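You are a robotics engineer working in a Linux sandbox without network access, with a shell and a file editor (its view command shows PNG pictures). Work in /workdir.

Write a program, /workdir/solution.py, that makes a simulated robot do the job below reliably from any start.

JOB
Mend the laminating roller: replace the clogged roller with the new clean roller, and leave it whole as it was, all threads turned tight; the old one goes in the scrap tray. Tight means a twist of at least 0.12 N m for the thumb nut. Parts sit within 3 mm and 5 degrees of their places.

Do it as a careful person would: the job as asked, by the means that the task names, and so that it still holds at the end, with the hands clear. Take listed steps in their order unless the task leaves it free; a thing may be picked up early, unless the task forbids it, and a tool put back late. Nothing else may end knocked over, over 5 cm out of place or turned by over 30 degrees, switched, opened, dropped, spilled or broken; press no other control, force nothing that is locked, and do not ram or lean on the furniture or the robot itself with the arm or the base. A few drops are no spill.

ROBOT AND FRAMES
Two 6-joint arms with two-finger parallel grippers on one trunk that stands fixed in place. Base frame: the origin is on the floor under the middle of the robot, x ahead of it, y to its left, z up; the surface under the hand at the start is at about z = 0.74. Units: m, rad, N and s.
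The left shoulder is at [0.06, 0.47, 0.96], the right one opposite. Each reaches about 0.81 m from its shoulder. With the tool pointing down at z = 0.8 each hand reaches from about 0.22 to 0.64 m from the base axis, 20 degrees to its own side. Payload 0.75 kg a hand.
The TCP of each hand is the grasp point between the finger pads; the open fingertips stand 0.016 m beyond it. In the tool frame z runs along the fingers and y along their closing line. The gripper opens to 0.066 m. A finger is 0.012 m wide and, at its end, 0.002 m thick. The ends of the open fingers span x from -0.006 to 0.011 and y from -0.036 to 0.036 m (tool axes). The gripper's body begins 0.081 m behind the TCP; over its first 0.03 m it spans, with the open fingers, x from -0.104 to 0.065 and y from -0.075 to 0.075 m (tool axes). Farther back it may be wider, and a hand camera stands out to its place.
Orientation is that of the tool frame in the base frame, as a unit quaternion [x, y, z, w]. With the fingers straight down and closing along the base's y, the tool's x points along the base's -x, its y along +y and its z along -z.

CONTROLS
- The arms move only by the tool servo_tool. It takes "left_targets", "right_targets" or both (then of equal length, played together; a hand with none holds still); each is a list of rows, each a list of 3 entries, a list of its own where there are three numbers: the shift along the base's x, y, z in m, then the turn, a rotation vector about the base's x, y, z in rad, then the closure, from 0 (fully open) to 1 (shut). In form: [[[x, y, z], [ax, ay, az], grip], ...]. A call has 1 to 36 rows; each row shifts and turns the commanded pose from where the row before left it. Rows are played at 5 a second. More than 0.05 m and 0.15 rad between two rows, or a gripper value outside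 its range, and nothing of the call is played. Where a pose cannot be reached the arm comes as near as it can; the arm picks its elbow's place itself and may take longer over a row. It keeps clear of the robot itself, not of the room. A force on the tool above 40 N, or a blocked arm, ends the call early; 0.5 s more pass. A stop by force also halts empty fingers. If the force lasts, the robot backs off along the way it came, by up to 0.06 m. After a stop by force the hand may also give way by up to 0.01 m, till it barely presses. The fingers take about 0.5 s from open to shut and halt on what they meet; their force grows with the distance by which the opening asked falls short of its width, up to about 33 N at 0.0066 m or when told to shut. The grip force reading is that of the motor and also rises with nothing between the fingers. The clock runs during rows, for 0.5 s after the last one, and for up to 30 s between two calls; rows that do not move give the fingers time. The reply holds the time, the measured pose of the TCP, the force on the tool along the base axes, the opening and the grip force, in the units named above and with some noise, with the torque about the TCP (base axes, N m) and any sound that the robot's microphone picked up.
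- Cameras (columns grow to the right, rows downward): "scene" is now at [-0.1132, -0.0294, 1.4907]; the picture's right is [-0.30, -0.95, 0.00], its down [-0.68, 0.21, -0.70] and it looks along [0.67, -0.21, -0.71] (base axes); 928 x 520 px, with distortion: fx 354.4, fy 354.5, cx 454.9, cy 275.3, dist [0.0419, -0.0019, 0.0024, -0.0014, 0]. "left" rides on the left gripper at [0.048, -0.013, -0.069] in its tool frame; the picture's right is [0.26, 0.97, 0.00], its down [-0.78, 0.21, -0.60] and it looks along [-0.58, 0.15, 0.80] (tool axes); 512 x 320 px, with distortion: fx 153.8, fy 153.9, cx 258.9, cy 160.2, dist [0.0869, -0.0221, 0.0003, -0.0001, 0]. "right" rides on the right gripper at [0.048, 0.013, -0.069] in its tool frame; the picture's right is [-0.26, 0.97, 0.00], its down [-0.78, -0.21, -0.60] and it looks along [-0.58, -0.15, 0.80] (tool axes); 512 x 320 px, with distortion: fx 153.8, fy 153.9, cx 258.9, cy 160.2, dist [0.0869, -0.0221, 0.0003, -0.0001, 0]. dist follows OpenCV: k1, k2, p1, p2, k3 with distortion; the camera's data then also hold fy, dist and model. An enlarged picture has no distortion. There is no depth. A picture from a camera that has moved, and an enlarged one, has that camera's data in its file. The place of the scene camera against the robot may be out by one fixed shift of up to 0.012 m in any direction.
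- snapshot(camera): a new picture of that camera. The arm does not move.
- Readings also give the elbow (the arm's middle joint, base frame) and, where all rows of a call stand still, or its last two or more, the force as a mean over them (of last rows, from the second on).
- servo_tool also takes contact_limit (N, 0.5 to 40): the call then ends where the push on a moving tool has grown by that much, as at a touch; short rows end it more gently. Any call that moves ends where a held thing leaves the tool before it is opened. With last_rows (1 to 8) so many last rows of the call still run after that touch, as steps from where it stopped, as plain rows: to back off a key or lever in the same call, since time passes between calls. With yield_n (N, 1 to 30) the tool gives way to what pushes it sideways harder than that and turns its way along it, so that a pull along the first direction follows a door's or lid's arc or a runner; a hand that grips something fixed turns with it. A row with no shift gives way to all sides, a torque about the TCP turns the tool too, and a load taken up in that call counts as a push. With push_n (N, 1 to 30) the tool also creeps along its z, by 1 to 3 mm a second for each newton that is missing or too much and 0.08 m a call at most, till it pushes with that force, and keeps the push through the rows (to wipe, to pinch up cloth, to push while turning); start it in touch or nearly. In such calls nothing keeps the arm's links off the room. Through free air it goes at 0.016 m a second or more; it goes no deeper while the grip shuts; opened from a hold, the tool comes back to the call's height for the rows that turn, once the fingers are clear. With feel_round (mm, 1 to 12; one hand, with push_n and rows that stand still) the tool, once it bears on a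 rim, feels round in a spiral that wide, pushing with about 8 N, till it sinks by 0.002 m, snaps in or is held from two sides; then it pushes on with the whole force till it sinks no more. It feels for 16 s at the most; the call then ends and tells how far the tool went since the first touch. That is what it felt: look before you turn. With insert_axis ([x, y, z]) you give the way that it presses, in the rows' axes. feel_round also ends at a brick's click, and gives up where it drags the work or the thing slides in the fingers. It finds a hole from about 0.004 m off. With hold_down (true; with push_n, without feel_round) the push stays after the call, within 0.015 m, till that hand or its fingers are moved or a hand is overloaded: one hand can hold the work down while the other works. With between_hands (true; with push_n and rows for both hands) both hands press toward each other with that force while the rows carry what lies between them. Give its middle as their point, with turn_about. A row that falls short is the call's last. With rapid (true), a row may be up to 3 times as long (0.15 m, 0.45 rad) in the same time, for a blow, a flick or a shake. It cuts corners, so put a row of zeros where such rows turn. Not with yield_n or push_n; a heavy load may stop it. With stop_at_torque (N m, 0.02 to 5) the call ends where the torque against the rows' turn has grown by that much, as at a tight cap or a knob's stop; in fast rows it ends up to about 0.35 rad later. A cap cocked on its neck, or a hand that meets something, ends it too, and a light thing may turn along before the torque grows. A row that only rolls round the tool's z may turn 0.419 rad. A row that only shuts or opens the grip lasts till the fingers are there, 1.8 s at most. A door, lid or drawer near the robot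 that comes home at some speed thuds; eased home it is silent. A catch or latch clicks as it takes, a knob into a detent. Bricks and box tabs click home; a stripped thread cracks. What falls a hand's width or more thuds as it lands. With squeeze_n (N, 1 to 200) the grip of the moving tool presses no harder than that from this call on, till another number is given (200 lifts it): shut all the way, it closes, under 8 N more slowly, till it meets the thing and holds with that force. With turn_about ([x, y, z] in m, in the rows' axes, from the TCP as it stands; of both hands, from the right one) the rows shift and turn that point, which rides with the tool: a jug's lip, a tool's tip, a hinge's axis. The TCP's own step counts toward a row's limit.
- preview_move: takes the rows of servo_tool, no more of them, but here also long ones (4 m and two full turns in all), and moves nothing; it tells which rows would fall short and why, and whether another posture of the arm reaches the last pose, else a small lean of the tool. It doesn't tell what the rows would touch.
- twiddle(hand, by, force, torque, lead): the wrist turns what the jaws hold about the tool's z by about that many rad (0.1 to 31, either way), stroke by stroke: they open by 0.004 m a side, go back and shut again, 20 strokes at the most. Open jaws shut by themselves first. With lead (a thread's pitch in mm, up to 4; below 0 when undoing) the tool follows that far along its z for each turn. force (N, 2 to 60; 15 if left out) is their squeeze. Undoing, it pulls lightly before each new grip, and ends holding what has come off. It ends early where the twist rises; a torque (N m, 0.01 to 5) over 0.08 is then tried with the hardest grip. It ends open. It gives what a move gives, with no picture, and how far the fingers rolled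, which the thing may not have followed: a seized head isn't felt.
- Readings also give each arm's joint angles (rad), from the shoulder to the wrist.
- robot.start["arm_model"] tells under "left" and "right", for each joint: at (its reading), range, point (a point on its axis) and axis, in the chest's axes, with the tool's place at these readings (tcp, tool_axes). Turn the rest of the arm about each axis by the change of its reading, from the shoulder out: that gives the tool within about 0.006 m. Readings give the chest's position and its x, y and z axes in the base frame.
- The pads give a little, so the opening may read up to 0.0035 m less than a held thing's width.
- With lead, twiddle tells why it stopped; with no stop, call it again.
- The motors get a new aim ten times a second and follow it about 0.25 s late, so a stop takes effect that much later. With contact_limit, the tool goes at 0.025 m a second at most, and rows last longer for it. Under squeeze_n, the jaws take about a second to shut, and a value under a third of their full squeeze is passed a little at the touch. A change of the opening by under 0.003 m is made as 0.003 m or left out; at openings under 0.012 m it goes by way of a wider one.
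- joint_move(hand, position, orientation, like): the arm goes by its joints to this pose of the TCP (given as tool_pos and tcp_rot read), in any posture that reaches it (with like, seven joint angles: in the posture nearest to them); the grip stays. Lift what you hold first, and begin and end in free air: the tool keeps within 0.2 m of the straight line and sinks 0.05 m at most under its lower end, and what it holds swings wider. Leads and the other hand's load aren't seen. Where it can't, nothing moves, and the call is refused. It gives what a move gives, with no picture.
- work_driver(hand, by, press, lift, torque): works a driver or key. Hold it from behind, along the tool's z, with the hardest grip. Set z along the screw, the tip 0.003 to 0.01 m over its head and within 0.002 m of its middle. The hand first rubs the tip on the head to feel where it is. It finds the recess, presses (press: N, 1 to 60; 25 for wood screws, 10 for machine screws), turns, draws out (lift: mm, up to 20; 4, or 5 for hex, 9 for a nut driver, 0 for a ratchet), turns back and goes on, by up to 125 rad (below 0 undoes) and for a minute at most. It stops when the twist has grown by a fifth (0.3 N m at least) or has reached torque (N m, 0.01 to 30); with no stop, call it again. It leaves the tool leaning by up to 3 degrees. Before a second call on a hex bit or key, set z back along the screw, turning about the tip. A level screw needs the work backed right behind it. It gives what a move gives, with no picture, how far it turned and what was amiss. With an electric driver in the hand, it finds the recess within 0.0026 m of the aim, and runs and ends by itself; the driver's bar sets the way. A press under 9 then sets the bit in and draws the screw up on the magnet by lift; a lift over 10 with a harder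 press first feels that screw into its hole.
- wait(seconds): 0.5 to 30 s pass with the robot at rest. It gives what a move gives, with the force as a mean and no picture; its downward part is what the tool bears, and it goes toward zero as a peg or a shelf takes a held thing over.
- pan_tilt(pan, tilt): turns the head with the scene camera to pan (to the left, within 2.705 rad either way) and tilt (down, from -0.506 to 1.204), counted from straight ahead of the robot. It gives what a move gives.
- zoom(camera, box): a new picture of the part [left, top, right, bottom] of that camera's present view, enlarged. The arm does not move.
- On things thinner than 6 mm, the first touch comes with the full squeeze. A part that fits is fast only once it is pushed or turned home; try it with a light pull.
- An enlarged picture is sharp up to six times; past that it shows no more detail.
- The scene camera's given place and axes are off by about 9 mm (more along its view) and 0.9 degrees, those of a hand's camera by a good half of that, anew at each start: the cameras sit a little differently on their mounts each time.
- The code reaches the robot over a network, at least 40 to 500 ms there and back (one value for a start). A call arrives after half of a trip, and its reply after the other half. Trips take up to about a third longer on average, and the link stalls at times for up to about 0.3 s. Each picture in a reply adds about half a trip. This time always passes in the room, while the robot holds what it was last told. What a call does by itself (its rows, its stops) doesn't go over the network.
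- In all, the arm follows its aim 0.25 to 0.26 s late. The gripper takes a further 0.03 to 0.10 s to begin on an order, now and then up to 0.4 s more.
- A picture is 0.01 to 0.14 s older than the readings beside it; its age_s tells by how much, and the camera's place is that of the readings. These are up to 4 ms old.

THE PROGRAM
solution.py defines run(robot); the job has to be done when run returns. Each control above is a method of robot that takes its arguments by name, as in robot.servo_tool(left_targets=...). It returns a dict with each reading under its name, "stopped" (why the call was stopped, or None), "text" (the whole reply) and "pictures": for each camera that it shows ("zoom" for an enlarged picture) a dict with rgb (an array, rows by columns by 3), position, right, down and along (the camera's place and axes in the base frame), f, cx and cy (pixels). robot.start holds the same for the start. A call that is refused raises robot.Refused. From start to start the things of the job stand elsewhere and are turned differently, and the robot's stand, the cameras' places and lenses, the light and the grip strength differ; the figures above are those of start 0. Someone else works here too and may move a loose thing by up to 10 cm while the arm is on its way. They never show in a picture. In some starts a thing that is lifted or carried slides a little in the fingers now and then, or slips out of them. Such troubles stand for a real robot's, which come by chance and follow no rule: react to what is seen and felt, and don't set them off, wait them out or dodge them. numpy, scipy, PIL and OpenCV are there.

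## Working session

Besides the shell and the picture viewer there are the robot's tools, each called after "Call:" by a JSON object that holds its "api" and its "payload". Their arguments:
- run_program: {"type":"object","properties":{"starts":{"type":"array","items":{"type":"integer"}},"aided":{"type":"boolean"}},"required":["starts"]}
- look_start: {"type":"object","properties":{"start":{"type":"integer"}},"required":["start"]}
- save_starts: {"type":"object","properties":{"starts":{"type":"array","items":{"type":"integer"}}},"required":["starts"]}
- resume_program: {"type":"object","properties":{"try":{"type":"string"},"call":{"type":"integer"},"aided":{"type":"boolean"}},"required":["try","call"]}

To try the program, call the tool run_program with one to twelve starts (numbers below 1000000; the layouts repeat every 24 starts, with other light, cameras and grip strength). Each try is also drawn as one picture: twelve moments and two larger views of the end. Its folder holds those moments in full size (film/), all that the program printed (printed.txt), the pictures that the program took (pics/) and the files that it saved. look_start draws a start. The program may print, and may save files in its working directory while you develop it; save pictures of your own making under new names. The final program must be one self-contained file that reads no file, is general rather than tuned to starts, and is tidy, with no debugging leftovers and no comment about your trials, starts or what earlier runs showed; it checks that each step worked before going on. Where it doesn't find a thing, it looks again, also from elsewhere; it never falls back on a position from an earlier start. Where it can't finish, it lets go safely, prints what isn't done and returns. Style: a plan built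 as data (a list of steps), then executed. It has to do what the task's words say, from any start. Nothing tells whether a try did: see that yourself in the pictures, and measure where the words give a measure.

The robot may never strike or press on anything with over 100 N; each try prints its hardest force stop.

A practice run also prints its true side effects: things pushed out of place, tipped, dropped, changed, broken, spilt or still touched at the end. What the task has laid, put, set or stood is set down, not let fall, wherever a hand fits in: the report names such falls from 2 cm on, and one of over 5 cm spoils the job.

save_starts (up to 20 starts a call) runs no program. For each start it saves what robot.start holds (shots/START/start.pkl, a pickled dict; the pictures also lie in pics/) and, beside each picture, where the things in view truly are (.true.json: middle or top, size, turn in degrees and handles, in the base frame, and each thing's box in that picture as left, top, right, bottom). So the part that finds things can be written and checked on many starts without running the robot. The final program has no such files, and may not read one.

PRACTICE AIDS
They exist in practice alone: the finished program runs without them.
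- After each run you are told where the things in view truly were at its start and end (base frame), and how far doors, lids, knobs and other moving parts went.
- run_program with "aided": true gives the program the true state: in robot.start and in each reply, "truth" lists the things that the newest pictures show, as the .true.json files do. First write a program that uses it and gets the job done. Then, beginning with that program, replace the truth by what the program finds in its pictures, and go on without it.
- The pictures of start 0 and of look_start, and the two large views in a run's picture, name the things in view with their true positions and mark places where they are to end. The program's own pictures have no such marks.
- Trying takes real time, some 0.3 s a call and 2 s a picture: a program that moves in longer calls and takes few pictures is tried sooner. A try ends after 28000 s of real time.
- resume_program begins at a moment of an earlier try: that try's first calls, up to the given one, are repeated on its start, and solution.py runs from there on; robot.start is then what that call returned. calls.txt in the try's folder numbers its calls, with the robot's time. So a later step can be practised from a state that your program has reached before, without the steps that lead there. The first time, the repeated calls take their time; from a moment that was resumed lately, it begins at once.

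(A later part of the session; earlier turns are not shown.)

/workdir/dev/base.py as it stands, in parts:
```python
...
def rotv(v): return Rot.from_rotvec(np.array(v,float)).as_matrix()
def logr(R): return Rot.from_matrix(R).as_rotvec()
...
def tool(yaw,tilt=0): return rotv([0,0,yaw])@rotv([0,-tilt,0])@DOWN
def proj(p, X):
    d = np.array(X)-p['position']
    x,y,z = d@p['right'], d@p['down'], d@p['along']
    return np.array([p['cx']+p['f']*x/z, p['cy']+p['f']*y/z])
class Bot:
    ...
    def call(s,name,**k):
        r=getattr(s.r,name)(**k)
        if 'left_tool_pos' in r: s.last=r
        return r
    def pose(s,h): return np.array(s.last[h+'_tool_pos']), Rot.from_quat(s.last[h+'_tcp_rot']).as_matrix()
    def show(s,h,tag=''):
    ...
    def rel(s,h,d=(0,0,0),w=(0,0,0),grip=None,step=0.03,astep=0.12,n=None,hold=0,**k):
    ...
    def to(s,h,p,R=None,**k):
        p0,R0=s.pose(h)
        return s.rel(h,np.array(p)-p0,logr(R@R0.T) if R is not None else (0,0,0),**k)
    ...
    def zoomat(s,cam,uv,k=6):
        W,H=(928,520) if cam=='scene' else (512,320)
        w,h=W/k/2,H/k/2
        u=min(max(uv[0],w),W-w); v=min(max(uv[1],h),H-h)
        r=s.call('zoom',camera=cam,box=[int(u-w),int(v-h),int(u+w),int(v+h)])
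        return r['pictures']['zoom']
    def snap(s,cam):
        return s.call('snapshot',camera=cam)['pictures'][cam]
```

Call:
{"api": "run_program", "payload": {"starts": [1,5], "aided": true}}

```text
start 1: the program ran to its end; ended at 147 s after 148 calls; force stops 0; side effects: none; picture: runs/007_start1/film.png
truly, at the start (base frame, m): clean roller middle [0.544, 0.01, 0.777], turned 169.0 degrees; thumb nut middle [0.425, -0.03, 0.853], turned -90.0 degrees; clogged roller middle [0.425, -0.03, 0.807], turned -90.0 degrees; scrap top [0.35, 0.09, 0.744], turned -90.0 degrees; scrap tray middle [0.35, 0.09, 0.756], turned -90.0 degrees; roller stand middle [0.515, 0.09, 0.755], turned -90.0 degrees; roller leaflet middle [0.691, -0.135, 0.873], turned -94.0 degrees; silicone cup middle [0.305, -0.49, 0.77], turned -90.0 degrees; gasket middle [0.465, -0.455, 0.749], turned -90.0 degrees
truly, at the end (base frame, m): clean roller middle [0.544, 0.01, 0.777], turned 169.0 degrees; thumb nut middle [0.425, -0.03, 0.853], turned -90.0 degrees; clogged roller middle [0.425, -0.03, 0.807], turned -90.0 degrees; scrap top [0.35, 0.09, 0.744], turned -90.0 degrees; roller leaflet middle [0.691, -0.135, 0.873], turned -94.0 degrees; roller stand middle [0.515, 0.09, 0.755], turned -90.0 degrees; scrap tray middle [0.35, 0.09, 0.756], turned -90.0 degrees; gasket middle [0.465, -0.455, 0.749], turned -90.0 degrees

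start 5: the program ran to its end; ended at 151 s after 148 calls; force stops 0; side effects: none; picture: runs/007_start5/film.png
truly, at the start (base frame, m): clean roller middle [0.539, 0.0, 0.777], turned 158.0 degrees; thumb nut middle [0.425, -0.03, 0.853], turned -90.0 degrees; clogged roller middle [0.425, -0.03, 0.807], turned -90.0 degrees; scrap top [0.35, 0.09, 0.744], turned -90.0 degrees; scrap tray middle [0.35, 0.09, 0.756], turned -90.0 degrees; roller stand middle [0.515, 0.09, 0.755], turned -90.0 degrees
truly, at the end (base frame, m): clean roller middle [0.539, 0.0, 0.777], turned 158.0 degrees; thumb nut middle [0.425, -0.03, 0.853], turned -90.0 degrees; clogged roller middle [0.425, -0.03, 0.807], turned -90.0 degrees; scrap top [0.35, 0.09, 0.744], turned -90.0 degrees; roller leaflet middle [0.729, -0.06, 0.873], turned -90.0 degrees; roller stand middle [0.515, 0.09, 0.755], turned -90.0 degrees; scrap tray middle [0.35, 0.09, 0.756], turned -90.0 degrees; gasket middle [0.465, -0.455, 0.749], turned -90.0 degrees
```

```bash
cd /workdir; cat > dev/kin.py <<'EOF'
UP_ARM, ARM_BEND, FOREARM, HANDLEN = 0.30594, 0.1974, 0.3, 0.1997
def shoulder(h): return np.array([0.06, 0.47 if h=='left' else -0.47, 0.96])
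def Rz(a): return rotv([0,0,a])
def Ry(a): return rotv([0,a,0])
def fk(h,q):
    R1=Rz(q[0]); e=shoulder(h)+R1@Ry(q[1]+ARM_BEND)@[0,0,UP_ARM]
    R3=R1@Ry(q[1]+q[2]); w=e+R3@[0,0,FOREARM]
    R=R3@Rz(q[3])@Ry(q[4])@Rz(q[5])
    return w+R@[0,0,HANDLEN],R
def ik(h,p,R):
    w=p-R[:,2]*HANDLEN-shoulder(h)
    q0=np.arctan2(w[1],w[0]); r=np.hypot(w[0],w[1]); d=np.linalg.norm(w)
    c=(d*d-UP_ARM**2-FOREARM**2)/(2*UP_ARM*FOREARM)
    if abs(c)>1: return None
    e=np.arccos(c)
    q1=np.arctan2(r,w[2])-np.arctan2(FOREARM*np.sin(e),UP_ARM+FOREARM*c)-ARM_BEND
    q2=e+ARM_BEND
    M=(Rz(q0)@Ry(q1+q2)).T@R
    return np.array([q0,q1,q2,np.arctan2(M[1,2],M[0,2]),np.arccos(M[2,2]),np.arctan2(M[2,1],-M[2,0])])
def joints(h,r):
    q=np.array(r[h+'_joint angles'])[[0,1,3,4,5,6]]
    return q*[-1,1,1,-1,1,-1] if h=='left' else q
EOF
cat > /tmp/a.py <<'EOF'
exec(open('/workdir/dev/base.py').read()); exec(open('/workdir/dev/kin.py').read())
import matplotlib; matplotlib.use('Agg'); import matplotlib.pyplot as plt
fig,ax=plt.subplots(6,2,figsize=(18,14))
for run in ['007_start1','007_start5']:
  log=pickle.load(open(f'/workdir/runs/{run}/log.pkl','rb'))
  for c,h in enumerate(('left','right')):
    E=[];F=[]
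    for tag,C,r in log:
        q=joints(h,r); p,R=fk(h,q)
        F.append(np.r_[p-r[h+'_tool_pos'],logr(R@Rot.from_quat(r[h+'_tcp_rot']).as_matrix().T)])
        E.append(q-ik(h,*C[h]))
    print(h,np.mean(F,0),np.std(F,0))
    E=np.array(E)
    for j in range(6): ax[j,c].plot(E[:,j],'.-'); ax[j,c].grid(True)
plt.tight_layout(); plt.savefig('/tmp/m.png',dpi=80)
EOF
python3 /tmp/a.py
```

```text
Traceback (most recent call last):
  File "/tmp/a.py", line 2, in <module>
    import matplotlib; matplotlib.use('Agg'); import matplotlib.pyplot as plt
    ^^^^^^^^^^^^^^^^^
ModuleNotFoundError: No module named 'matplotlib'
```

```bash
cd /workdir; pip list 2>/dev/null; cat > dev/plot.py <<'EOF'
import numpy as np, cv2
COL=[(200,60,20),(20,120,240),(30,160,30),(30,30,220),(160,40,160),(0,0,0)]
def panel(series,w=800,h=170,title='',line=True):
    im=np.full((h,w,3),255,np.uint8)
    S=[(np.arange(len(s)),np.array(s)) if np.ndim(s)==1 else (np.array(s[0]),np.array(s[1])) for s in series]
    x0,x1=min(s[0].min() for s in S),max(s[0].max() for s in S); y0,y1=min(s[1].min() for s in S),max(s[1].max() for s in S)
    x1+=1e-9;y1+=1e-9
    fx=lambda x:(60+(x-x0)/(x1-x0)*(w-70)).astype(int); fy=lambda y:(h-15-(y-y0)/(y1-y0)*(h-25)).astype(int)
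    for y in np.linspace(y0,y1,5):
        yy=int(fy(np.array(y))); cv2.line(im,(60,yy),(w,yy),(220,220,220)); cv2.putText(im,'%.4g'%y,(0,yy+4),0,0.36,(0,0,0))
    for x in np.linspace(x0,x1,6):
        cv2.putText(im,'%.4g'%x,(int(fx(np.array(x)))-20,h-2),0,0.36,(0,0,0))
    for k,(x,y) in enumerate(S):
        P=np.c_[fx(x),fy(y)].astype(np.int32)
        if line: cv2.polylines(im,[P],False,COL[k%6],1,cv2.LINE_AA)
        for p in P: cv2.circle(im,tuple(int(a) for a in p),2,COL[k%6],-1)
    cv2.putText(im,title,(70,12),0,0.45,(0,0,0))
    return im
def grid(P,cols,out='/tmp/m.png'):
    while len(P)%cols: P.append(np.zeros_like(P[0]))
    cv2.imwrite(out,np.vstack([np.hstack(P[i:i+cols]) for i in range(0,len(P),cols)]))
EOF
cat > /tmp/a.py <<'EOF'
exec(open('/workdir/dev/base.py').read()); exec(open('/workdir/dev/kin.py').read()); exec(open('/workdir/dev/plot.py').read())
D={}
for run in ['007_start1','007_start5']:
  log=pickle.load(open(f'/workdir/runs/{run}/log.pkl','rb'))
  for c,h in enumerate(('left','right')):
    E=[];F=[]
    for tag,C,r in log:
        q=joints(h,r); p,R=fk(h,q)
        F.append(np.r_[p-r[h+'_tool_pos'],logr(R@Rot.from_quat(r[h+'_tcp_rot']).as_matrix().T)])
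        E.append(q-ik(h,*C[h]))
    print(h,np.mean(F,0),np.std(F,0))
    E=np.array(E)
    for j in range(6): D.setdefault((j,c),[]).append(E[:,j])
grid([panel(D[j,c],title=f'j{j} {c}') for j in range(6) for c in range(2)],2)
EOF
python3 /tmp/a.py
```

```text
Traceback (most recent call last):
  File "/tmp/a.py", line 10, in <module>
    E.append(q-ik(h,*C[h]))
             ~^~~~~~~~~~~~
TypeError: unsupported operand type(s) for -: 'float' and 'NoneType'
```

View /tmp/m.png

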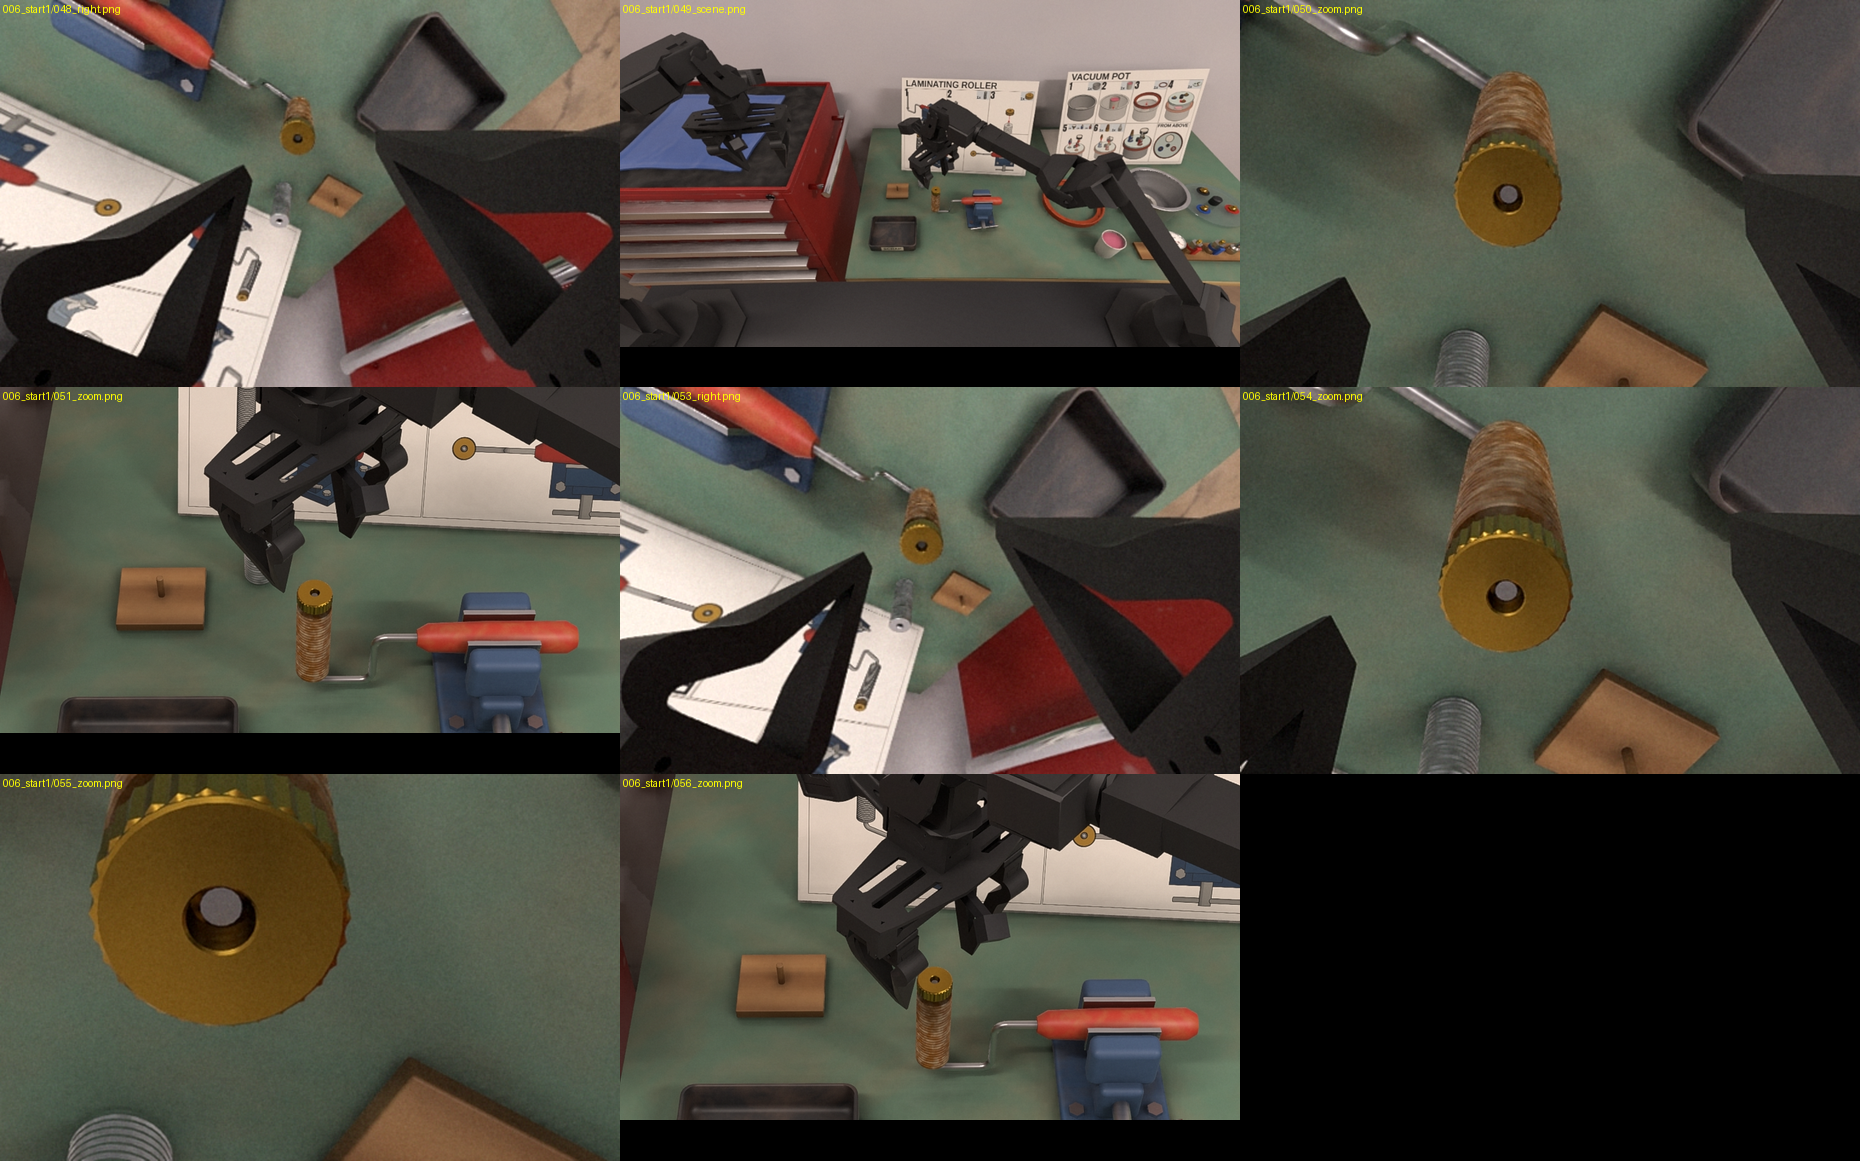

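```bash
cd /workdir; sed -i 's/E.append(q-ik(h,\*C\[h\]))/qc=ik(h,*C[h]); E.append(q-qc if qc is not None else 0*q)/' /tmp/a.py; python3 /tmp/a.py && cp /tmp/m.png /tmp/p.png
```

```text
left [ 0.0002 -0.0002 -0.0002  0.0005  0.0005 -0.0007] [0.0003 0.0003 0.0004 0.001  0.0011 0.0012]
right [ 0.0002  0.0002 -0.0002 -0.0004  0.0004  0.0006] [0.0003 0.0003 0.0004 0.0011 0.0012 0.0011]
left [ 0.0002 -0.0002 -0.0002  0.0006  0.0005 -0.0007] [0.0003 0.0003 0.0004 0.0011 0.0011 0.0011]
right [ 0.0002  0.0002 -0.0002 -0.0004  0.0007  0.0006] [0.0003 0.0003 0.0004 0.0011 0.0011 0.001 ]
```

View /tmp/p.png

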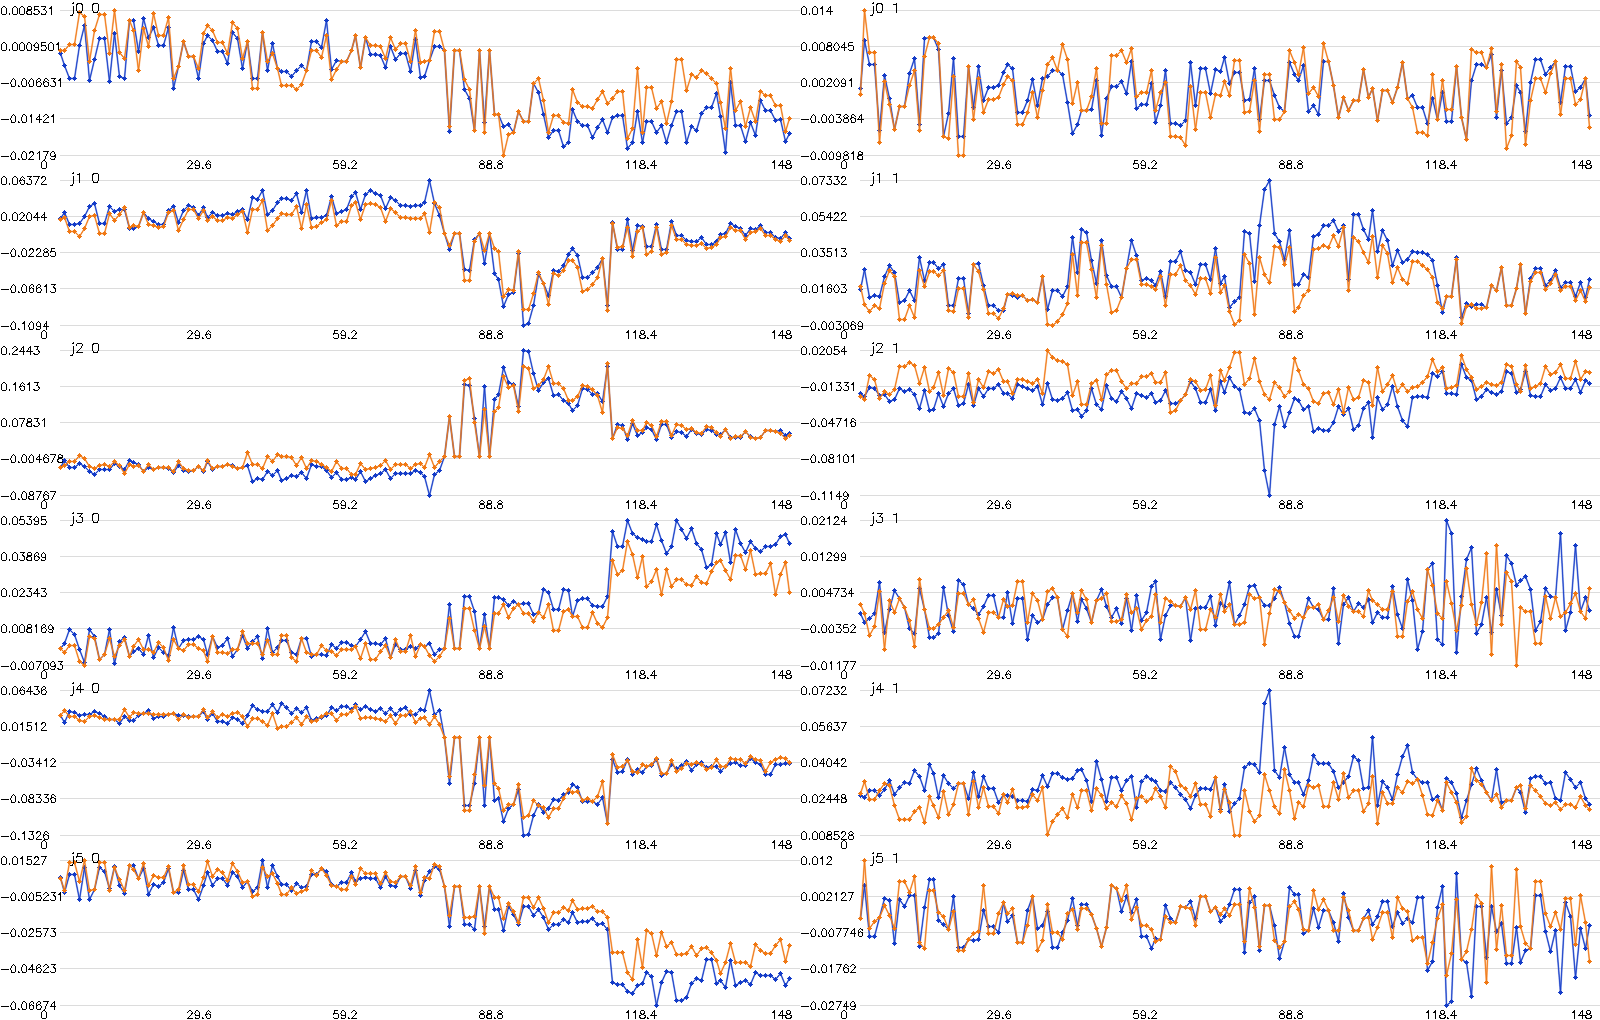

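```bash
cd /workdir; cat > /tmp/a.py <<'EOF'
exec(open('/workdir/dev/base.py').read()); exec(open('/workdir/dev/kin.py').read()); exec(open('/workdir/dev/plot.py').read())
P=[]
log=pickle.load(open(f'/workdir/runs/007_start5/log.pkl','rb'))
h='right'
for lo,hi in [(1,38),(38,75)]:
    Q=np.array([ik(h,np.array(r[h+'_tool_pos']),Rot.from_quat(r[h+'_tcp_rot']).as_matrix()) for t,C,r in log[lo:hi]])
    Q=np.array([joints(h,r) for t,C,r in log[lo:hi]])
    QC=np.array([ik(h,*C[h]) for t,C,r in log[lo:hi]])
    P.append([panel([QC[:,j],Q[:,j]-np.mean(Q[:,j]-QC[:,j])],title=f'j{j} off {np.mean(Q[:,j]-QC[:,j]):.4f}') for j in range(6)])
grid([P[c][j] for j in range(6) for c in range(2)],2,'/tmp/p.png')
EOF
python3 /tmp/a.py
```

```text
(no output)
```

View /tmp/p.png

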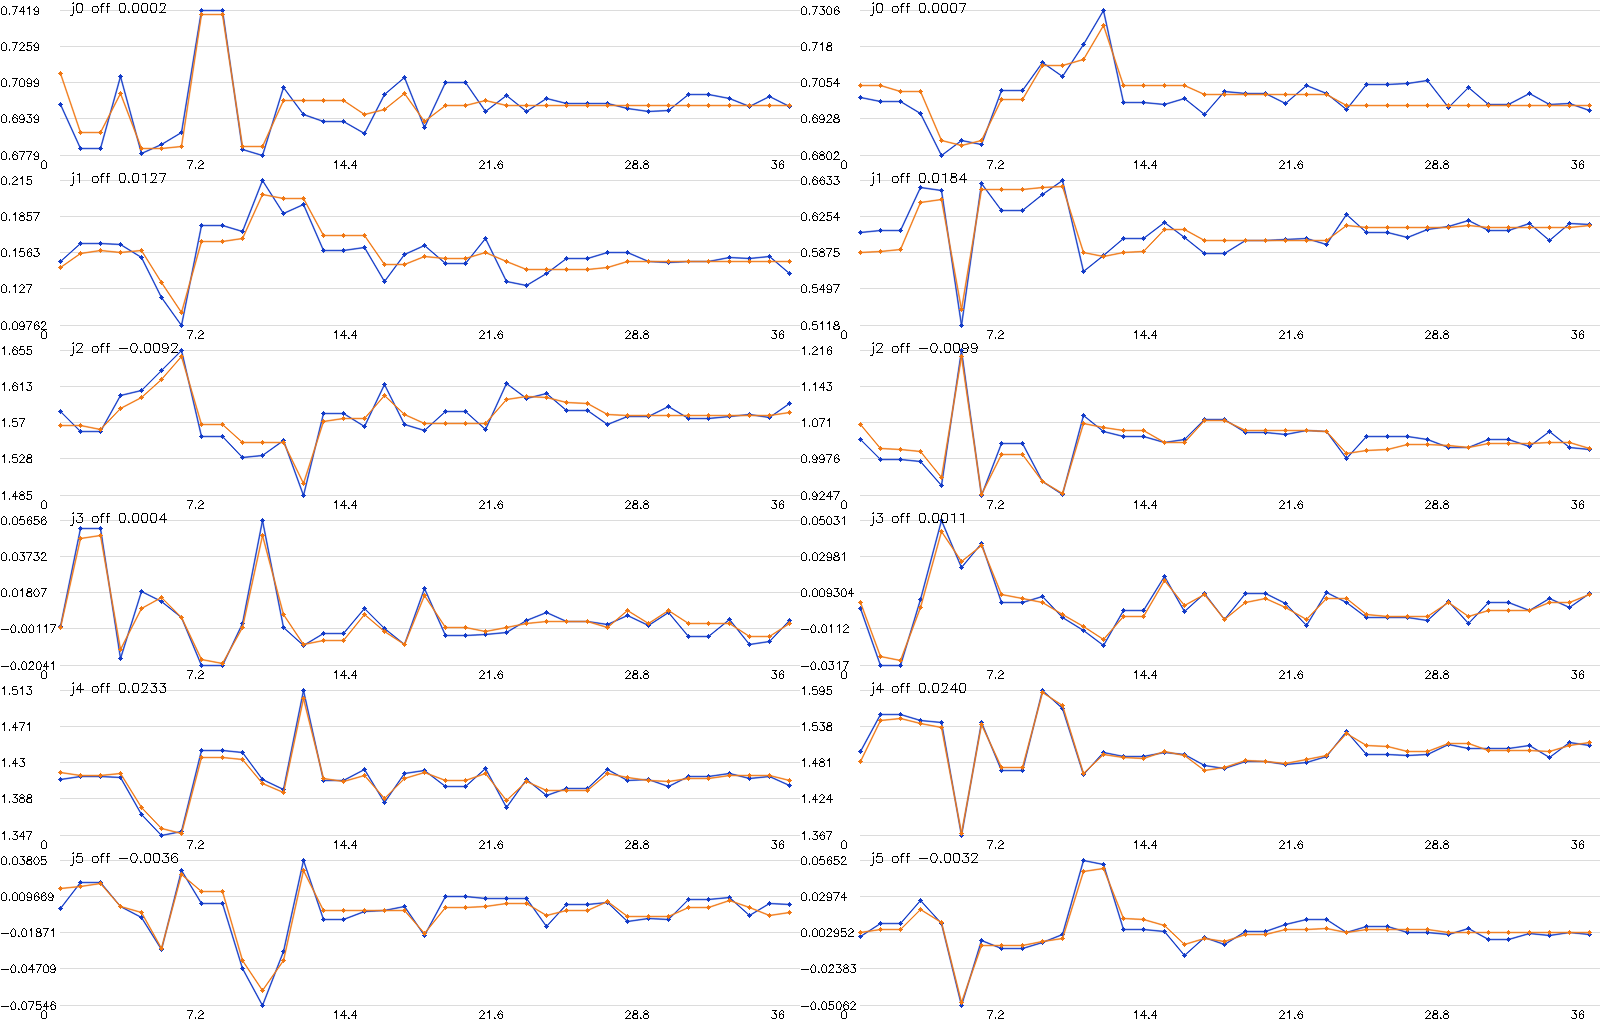

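```bash
cd /workdir; cat > dev/e3.py <<'EOF'
def run(robot):
    b=Bot(robot); out=[]
    b.to('left',[0.32,0.25,1.08],tool(0)); b.to('right',[0.32,-0.25,1.08],tool(0))
    for h in ('left','right'):
        sg=1 if h=='left' else -1
        b.to(h,[0.36,0.0 if h=='left' else -0.1,1.0],tool(-0.6*sg))
        b.to(h,[0.36,0.0 if h=='left' else -0.1,0.93],tool(-0.6*sg))
        for g in (0,0.55,1.0):
            b.rel(h,grip=g,hold=4)
            p,R=b.pose(h); w=b.last[h+'_gripper_width']
            pic=b.snap(h) if g==0 else pic
            if g==0: out.append((h,g,w,p,R,'full',pic))
            for s in ((-1,1) if g<1 else (0,)):
                z=b.zoomat(h,proj(pic,p+R@[0.002,s*w/2,0.004]),4)
                out.append((h,g,w,p,R,s,z))
        b.rel(h,grip=0)
        b.to(h,[0.32,0.25*sg,1.08],tool(0))
    pickle.dump(out,open('log.pkl','wb'))
EOF
cat dev/base.py dev/e3.py > solution.py
```

```text
(no output)
```

Call:
{"api": "run_program", "payload": {"starts": [0,1,2,3,4,5,6,7,9,10,11,12], "aided": true}}

```text
start 0: the program ran to its end; ended at 35 s after 28 calls; force stops 0; side effects: none; picture: runs/008_start0/film.png
truly, at the start (base frame, m): clean roller middle [0.496, -0.131, 0.777], turned 160.0 degrees; thumb nut middle [0.425, -0.13, 0.853], turned -90.0 degrees; clogged roller middle [0.425, -0.13, 0.807], turned -90.0 degrees; scrap top [0.35, -0.01, 0.744], turned -90.0 degrees; scrap tray middle [0.35, -0.01, 0.756], turned -90.0 degrees; roller leaflet middle [0.677, -0.176, 0.873], turned -84.0 degrees; roller stand middle [0.515, -0.01, 0.755], turned -90.0 degrees; gasket middle [0.465, -0.555, 0.749], turned -90.0 degrees; silicone cup middle [0.305, -0.59, 0.77], turned -90.0 degrees
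truly, at the end (base frame, m): clean roller middle [0.496, -0.131, 0.777], turned 160.0 degrees; thumb nut middle [0.425, -0.13, 0.853], turned -90.0 degrees; clogged roller middle [0.425, -0.13, 0.807], turned -90.0 degrees; scrap top [0.35, -0.01, 0.744], turned -90.0 degrees; rag middle [0.569, 0.499, 0.963], its own corners [[0.404, 0.668, 0.964], [0.401, 0.345, 0.963], [0.724, 0.336, 0.964], [0.727, 0.66, 0.963]], 100% lying open; scrap tray middle [0.35, -0.01, 0.756], turned -90.0 degrees; top tool chest drawer middle [0.469, 0.55, 0.872], slid to 0.0 (shut 0.0, open 0.375); roller leaflet middle [0.677, -0.176, 0.873], turned -84.0 degrees
truly, parts that move: top tool chest drawer slides from 0 (shut) to 375 (open) mm: 0 at the start, 0 to 0 on the way, 0 at the end

start 1: the program ran to its end; ended at 29 s after 28 calls; force stops 0; side effects: none; picture: runs/008_start1/film.png
truly, at the start (base frame, m): clean roller middle [0.544, 0.01, 0.777], turned 169.0 degrees; thumb nut middle [0.425, -0.03, 0.853], turned -90.0 degrees; clogged roller middle [0.425, -0.03, 0.807], turned -90.0 degrees; scrap top [0.35, 0.09, 0.744], turned -90.0 degrees; scrap tray middle [0.35, 0.09, 0.756], turned -90.0 degrees; roller stand middle [0.515, 0.09, 0.755], turned -90.0 degrees; roller leaflet middle [0.691, -0.135, 0.873], turned -94.0 degrees; silicone cup middle [0.305, -0.49, 0.77], turned -90.0 degrees; gasket middle [0.465, -0.455, 0.749], turned -90.0 degrees
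truly, at the end (base frame, m): clean roller middle [0.544, 0.01, 0.777], turned 169.0 degrees; thumb nut middle [0.425, -0.03, 0.853], turned -90.0 degrees; clogged roller middle [0.425, -0.03, 0.807], turned -90.0 degrees; scrap top [0.35, 0.09, 0.744], turned -90.0 degrees; scrap tray middle [0.35, 0.09, 0.756], turned -90.0 degrees; silicone cup middle [0.305, -0.49, 0.77], turned -90.0 degrees; gasket middle [0.465, -0.455, 0.749], turned -90.0 degrees; roller stand middle [0.515, 0.09, 0.755], turned -90.0 degrees

start 2: the program ran to its end; ended at 30 s after 28 calls; force stops 0; side effects: none; picture: runs/008_start2/film.png
truly, at the start (base frame, m): clean roller middle [0.485, 0.034, 0.777], turned 119.0 degrees; thumb nut middle [0.425, 0.07, 0.853], turned -90.0 degrees; clogged roller middle [0.425, 0.07, 0.807], turned -90.0 degrees; scrap top [0.336, 0.059, 0.744], turned -82.0 degrees; scrap tray middle [0.336, 0.059, 0.756], turned -82.0 degrees; roller stand middle [0.515, 0.19, 0.755], turned -90.0 degrees; silicone cup middle [0.305, -0.39, 0.77], turned -90.0 degrees; gasket middle [0.465, -0.355, 0.749], turned -90.0 degrees; roller leaflet middle [0.686, 0.032, 0.873], turned -89.0 degrees
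truly, at the end (base frame, m): clean roller middle [0.485, 0.034, 0.777], turned 119.0 degrees; thumb nut middle [0.425, 0.07, 0.853], turned -90.0 degrees; clogged roller middle [0.425, 0.07, 0.807], turned -90.0 degrees; scrap top [0.336, 0.059, 0.744], turned -82.0 degrees; silicone cup middle [0.305, -0.39, 0.77], turned -90.0 degrees; gasket middle [0.465, -0.355, 0.749], turned -90.0 degrees; scrap tray middle [0.336, 0.059, 0.756], turned -82.0 degrees; roller stand middle [0.515, 0.19, 0.755], turned -90.0 degrees; vacuum gauge middle [0.303, -0.535, 0.776], turned -90.0 degrees

start 3: the program ran to its end; ended at 30 s after 28 calls; force stops 0; side effects: none; picture: runs/008_start3/film.png
truly, at the start (base frame, m): clean roller middle [0.493, 0.112, 0.777], turned 11.0 degrees; thumb nut middle [0.425, 0.07, 0.853], turned -90.0 degrees; clogged roller middle [0.425, 0.07, 0.807], turned -90.0 degrees; scrap top [0.328, 0.09, 0.744], turned 96.0 degrees; scrap tray middle [0.328, 0.09, 0.756], turned 96.0 degrees; silicone cup middle [0.305, -0.39, 0.77], turned -90.0 degrees; gasket middle [0.465, -0.355, 0.749], turned -90.0 degrees; roller stand middle [0.515, 0.19, 0.755], turned -90.0 degrees; roller leaflet middle [0.71, 0.072, 0.873], turned -91.0 degrees
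truly, at the end (base frame, m): clean roller middle [0.493, 0.112, 0.777], turned 11.0 degrees; thumb nut middle [0.425, 0.07, 0.853], turned -90.0 degrees; clogged roller middle [0.425, 0.07, 0.807], turned -90.0 degrees; scrap top [0.328, 0.09, 0.744], turned 96.0 degrees; silicone cup middle [0.305, -0.39, 0.77], turned -90.0 degrees; scrap tray middle [0.328, 0.09, 0.756], turned 96.0 degrees; gasket middle [0.465, -0.355, 0.749], turned -90.0 degrees; roller stand middle [0.515, 0.19, 0.755], turned -90.0 degrees; vacuum gauge middle [0.303, -0.535, 0.776], turned -90.0 degrees

start 4: the program ran to its end; ended at 28 s after 28 calls; force stops 0; side effects: none; picture: runs/008_start4/film.png
truly, at the start (base frame, m): clean roller middle [0.381, 0.141, 0.777], turned -83.0 degrees; thumb nut middle [0.425, 0.07, 0.853], turned -90.0 degrees; clogged roller middle [0.425, 0.07, 0.807], turned -90.0 degrees; scrap top [0.546, 0.077, 0.744], turned -175.0 degrees; roller stand middle [0.515, 0.19, 0.755], turned -90.0 degrees; silicone cup middle [0.305, -0.39, 0.77], turned -90.0 degrees; gasket middle [0.465, -0.355, 0.749], turned -90.0 degrees; scrap tray middle [0.546, 0.077, 0.756], turned -175.0 degrees
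truly, at the end (base frame, m): clean roller middle [0.381, 0.141, 0.777], turned -83.0 degrees; thumb nut middle [0.425, 0.07, 0.853], turned -90.0 degrees; clogged roller middle [0.425, 0.07, 0.807], turned -90.0 degrees; scrap top [0.546, 0.077, 0.744], turned -175.0 degrees; silicone cup middle [0.305, -0.39, 0.77], turned -90.0 degrees; gasket middle [0.465, -0.355, 0.749], turned -90.0 degrees; roller stand middle [0.515, 0.19, 0.755], turned -90.0 degrees; vacuum gauge middle [0.303, -0.535, 0.776], turned -90.0 degrees; scrap tray middle [0.546, 0.077, 0.756], turned -175.0 degrees

start 5: the program ran to its end; ended at 30 s after 28 calls; force stops 0; side effects: none; picture: runs/008_start5/film.png
truly, at the start (base frame, m): clean roller middle [0.539, 0.0, 0.777], turned 158.0 degrees; thumb nut middle [0.425, -0.03, 0.853], turned -90.0 degrees; clogged roller middle [0.425, -0.03, 0.807], turned -90.0 degrees; scrap top [0.35, 0.09, 0.744], turned -90.0 degrees; scrap tray middle [0.35, 0.09, 0.756], turned -90.0 degrees; roller stand middle [0.515, 0.09, 0.755], turned -90.0 degrees
truly, at the end (base frame, m): clean roller middle [0.539, 0.0, 0.777], turned 158.0 degrees; thumb nut middle [0.425, -0.03, 0.853], turned -90.0 degrees; clogged roller middle [0.425, -0.03, 0.807], turned -90.0 degrees; scrap top [0.35, 0.09, 0.744], turned -90.0 degrees; scrap tray middle [0.35, 0.09, 0.756], turned -90.0 degrees; silicone cup middle [0.305, -0.49, 0.77], turned -90.0 degrees; gasket middle [0.465, -0.455, 0.749], turned -90.0 degrees; roller stand middle [0.515, 0.09, 0.755], turned -90.0 degrees

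start 6: the program ran to its end; ended at 31 s after 28 calls; force stops 0; side effects: none; picture: runs/008_start6/film.png
truly, at the start (base frame, m): clean roller middle [0.399, -0.073, 0.777], turned -34.0 degrees; thumb nut middle [0.475, -0.08, 0.853], turned -90.0 degrees; clogged roller middle [0.475, -0.08, 0.807], turned -90.0 degrees; scrap top [0.4, 0.04, 0.744], turned -90.0 degrees; scrap tray middle [0.4, 0.04, 0.756], turned -90.0 degrees; silicone cup middle [0.355, -0.54, 0.77], turned -90.0 degrees; gasket middle [0.515, -0.505, 0.749], turned -90.0 degrees; roller stand middle [0.565, 0.04, 0.755], turned -90.0 degrees; roller leaflet middle [0.771, -0.171, 0.873], turned -87.0 degrees
truly, at the end (base frame, m): clean roller middle [0.399, -0.073, 0.777], turned -34.0 degrees; thumb nut middle [0.475, -0.08, 0.853], turned -90.0 degrees; clogged roller middle [0.475, -0.08, 0.807], turned -90.0 degrees; scrap top [0.4, 0.04, 0.744], turned -90.0 degrees; scrap tray middle [0.4, 0.04, 0.756], turned -90.0 degrees; silicone cup middle [0.355, -0.54, 0.77], turned -90.0 degrees; rag middle [0.619, 0.549, 0.963], its own corners [[0.454, 0.718, 0.964], [0.451, 0.395, 0.963], [0.774, 0.386, 0.964], [0.777, 0.71, 0.963]], 100% lying open
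truly, parts that move: top tool chest drawer slides from 0 (shut) to 375 (open) mm: 0 at the start, 0 to 0 on the way, 0 at the end

start 7: the program ran to its end; ended at 30 s after 28 calls; force stops 0; side effects: none; picture: runs/008_start7/film.png
truly, at the start (base frame, m): clean roller middle [0.48, -0.146, 0.777], turned 166.0 degrees; thumb nut middle [0.425, -0.13, 0.853], turned -90.0 degrees; clogged roller middle [0.425, -0.13, 0.807], turned -90.0 degrees; scrap top [0.35, -0.01, 0.744], turned -90.0 degrees; scrap tray middle [0.35, -0.01, 0.756], turned -90.0 degrees; roller stand middle [0.515, -0.01, 0.755], turned -90.0 degrees; roller leaflet middle [0.694, -0.203, 0.873], turned -84.0 degrees; silicone cup middle [0.305, -0.59, 0.77], turned -90.0 degrees; gasket middle [0.465, -0.555, 0.749], turned -90.0 degrees
truly, at the end (base frame, m): clean roller middle [0.48, -0.146, 0.777], turned 166.0 degrees; thumb nut middle [0.425, -0.13, 0.853], turned -90.0 degrees; clogged roller middle [0.425, -0.13, 0.807], turned -90.0 degrees; scrap top [0.35, -0.01, 0.744], turned -90.0 degrees; rag middle [0.569, 0.499, 0.963], its own corners [[0.403, 0.668, 0.964], [0.401, 0.345, 0.963], [0.724, 0.336, 0.964], [0.726, 0.66, 0.963]], 100% lying open; top tool chest drawer middle [0.469, 0.55, 0.872], slid to 0.0 (shut 0.0, open 0.375); scrap tray middle [0.35, -0.01, 0.756], turned -90.0 degrees; roller leaflet middle [0.694, -0.203, 0.873], turned -84.0 degrees
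truly, parts that move: top tool chest drawer slides from 0 (shut) to 375 (open) mm: 0 at the start, 0 to 0 on the way, 0 at the end

start 9: the program ran to its end; ended at 30 s after 28 calls; force stops 0; side effects: none; picture: runs/008_start9/film.png
truly, at the start (base frame, m): clean roller middle [0.568, 0.041, 0.752], turned 31.0 degrees; thumb nut middle [0.425, -0.03, 0.853], turned -90.0 degrees; clogged roller middle [0.425, -0.03, 0.807], turned -90.0 degrees; scrap top [0.394, 0.074, 0.744], turned -171.0 degrees; scrap tray middle [0.394, 0.074, 0.756], turned -171.0 degrees; roller stand middle [0.525, 0.108, 0.755], turned -67.0 degrees; roller leaflet middle [0.708, -0.038, 0.873], turned -85.0 degrees; silicone cup middle [0.305, -0.49, 0.77], turned -90.0 degrees; gasket middle [0.465, -0.455, 0.749], turned -90.0 degrees
truly, at the end (base frame, m): clean roller middle [0.568, 0.041, 0.752], turned 31.0 degrees; thumb nut middle [0.425, -0.03, 0.853], turned -90.0 degrees; clogged roller middle [0.425, -0.03, 0.807], turned -90.0 degrees; scrap top [0.394, 0.074, 0.744], turned -171.0 degrees; scrap tray middle [0.394, 0.074, 0.756], turned -171.0 degrees; silicone cup middle [0.305, -0.49, 0.77], turned -90.0 degrees; gasket middle [0.465, -0.455, 0.749], turned -90.0 degrees; roller stand middle [0.525, 0.108, 0.755], turned -67.0 degrees; rag middle [0.569, 0.599, 0.963], its own corners [[0.403, 0.768, 0.964], [0.401, 0.445, 0.963], [0.724, 0.436, 0.964], [0.726, 0.76, 0.963]], 100% lying open

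start 10: the program ran to its end; ended at 29 s after 28 calls; force stops 0; side effects: none; picture: runs/008_start10/film.png
truly, at the start (base frame, m): clean roller middle [0.514, -0.145, 0.777], turned -137.0 degrees; thumb nut middle [0.425, -0.08, 0.853], turned -90.0 degrees; clogged roller middle [0.425, -0.08, 0.807], turned -90.0 degrees; scrap top [0.35, 0.04, 0.744], turned -90.0 degrees; scrap tray middle [0.35, 0.04, 0.756], turned -90.0 degrees; roller stand middle [0.515, 0.04, 0.755], turned -90.0 degrees; roller leaflet middle [0.696, -0.07, 0.873], turned -89.0 degrees
truly, at the end (base frame, m): clean roller middle [0.514, -0.145, 0.777], turned -137.0 degrees; thumb nut middle [0.425, -0.08, 0.853], turned -90.0 degrees; clogged roller middle [0.425, -0.08, 0.807], turned -90.0 degrees; scrap top [0.35, 0.04, 0.744], turned -90.0 degrees; scrap tray middle [0.35, 0.04, 0.756], turned -90.0 degrees; rag middle [0.569, 0.549, 0.963], its own corners [[0.403, 0.718, 0.964], [0.401, 0.395, 0.963], [0.724, 0.386, 0.964], [0.726, 0.71, 0.963]], 100% lying open; silicone cup middle [0.305, -0.54, 0.77], turned -90.0 degrees; gasket middle [0.465, -0.505, 0.749], turned -90.0 degrees; top tool chest drawer middle [0.469, 0.6, 0.872], slid to 0.0 (shut 0.0, open 0.375); roller stand middle [0.515, 0.04, 0.755], turned -90.0 degrees
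truly, parts that move: top tool chest drawer slides from 0 (shut) to 375 (open) mm: 0 at the start, 0 to 0 on the way, 0 at the end

start 11: the program ran to its end; ended at 40 s after 28 calls; force stops 0; side effects: none; picture: runs/008_start11/film.png
truly, at the start (base frame, m): clean roller middle [0.575, -0.005, 0.777], turned -114.0 degrees; thumb nut middle [0.425, -0.03, 0.853], turned -90.0 degrees; clogged roller middle [0.425, -0.03, 0.807], turned -90.0 degrees; scrap top [0.35, 0.09, 0.744], turned -90.0 degrees; scrap tray middle [0.35, 0.09, 0.756], turned -90.0 degrees; roller stand middle [0.515, 0.09, 0.755], turned -90.0 degrees; silicone cup middle [0.305, -0.49, 0.77], turned -90.0 degrees; gasket middle [0.465, -0.455, 0.749], turned -90.0 degrees; roller leaflet middle [0.723, -0.033, 0.873], turned -90.0 degrees
truly, at the end (base frame, m): clean roller middle [0.575, -0.005, 0.777], turned -114.0 degrees; thumb nut middle [0.425, -0.03, 0.853], turned -90.0 degrees; clogged roller middle [0.425, -0.03, 0.807], turned -90.0 degrees; scrap top [0.35, 0.09, 0.744], turned -90.0 degrees; scrap tray middle [0.35, 0.09, 0.756], turned -90.0 degrees; silicone cup middle [0.305, -0.49, 0.77], turned -90.0 degrees; gasket middle [0.465, -0.455, 0.749], turned -90.0 degrees; roller stand middle [0.515, 0.09, 0.755], turned -90.0 degrees

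start 12: the program ran to its end; ended at 32 s after 28 calls; force stops 0; side effects: none; picture: runs/008_start12/film.png
truly, at the start (base frame, m): clean roller middle [0.506, 0.054, 0.777], turned 70.0 degrees; thumb nut middle [0.425, 0.07, 0.853], turned -90.0 degrees; clogged roller middle [0.425, 0.07, 0.807], turned -90.0 degrees; scrap top [0.35, 0.19, 0.744], turned -90.0 degrees; scrap tray middle [0.35, 0.19, 0.756], turned -90.0 degrees; roller stand middle [0.515, 0.19, 0.755], turned -90.0 degrees; silicone cup middle [0.305, -0.39, 0.77], turned -90.0 degrees
truly, at the end (base frame, m): clean roller middle [0.506, 0.054, 0.777], turned 70.0 degrees; thumb nut middle [0.425, 0.07, 0.853], turned -90.0 degrees; clogged roller middle [0.425, 0.07, 0.807], turned -90.0 degrees; scrap top [0.35, 0.19, 0.744], turned -90.0 degrees; silicone cup middle [0.305, -0.39, 0.77], turned -90.0 degrees; scrap tray middle [0.35, 0.19, 0.756], turned -90.0 degrees; gasket middle [0.465, -0.355, 0.749], turned -90.0 degrees; roller stand middle [0.515, 0.19, 0.755], turned -90.0 degrees; vacuum gauge middle [0.303, -0.535, 0.776], turned -90.0 degrees
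```

```bash
cd /workdir; cat > /tmp/a.py <<'EOF'
import pickle,numpy as np,cv2
rows=[]
for s,h in [(1,'left'),(1,'right'),(4,'left'),(4,'right')]:
    L=pickle.load(open(f'/workdir/runs/008_start{s}/log.pkl','rb'))
    ims=[(255*(x[6]['rgb']/255.)**0.55).astype(np.uint8) for x in L if x[0]==h and x[5]!='full']
    rows.append(np.hstack([cv2.resize(i,(384,240)) for i in ims]))
    print([x[2] for x in L if x[0]==h])
cv2.imwrite('/tmp/p.png',np.vstack(rows)[:,:,::-1])
EOF
python3 /tmp/a.py
```

```text
[0.066, 0.066, 0.066, 0.0301, 0.0301, 0.0]
[0.066, 0.066, 0.066, 0.0301, 0.0301, 0.0]
[0.0661, 0.0661, 0.0661, 0.03, 0.03, 0.0]
[0.0661, 0.0661, 0.0661, 0.03, 0.03, 0.0]
```

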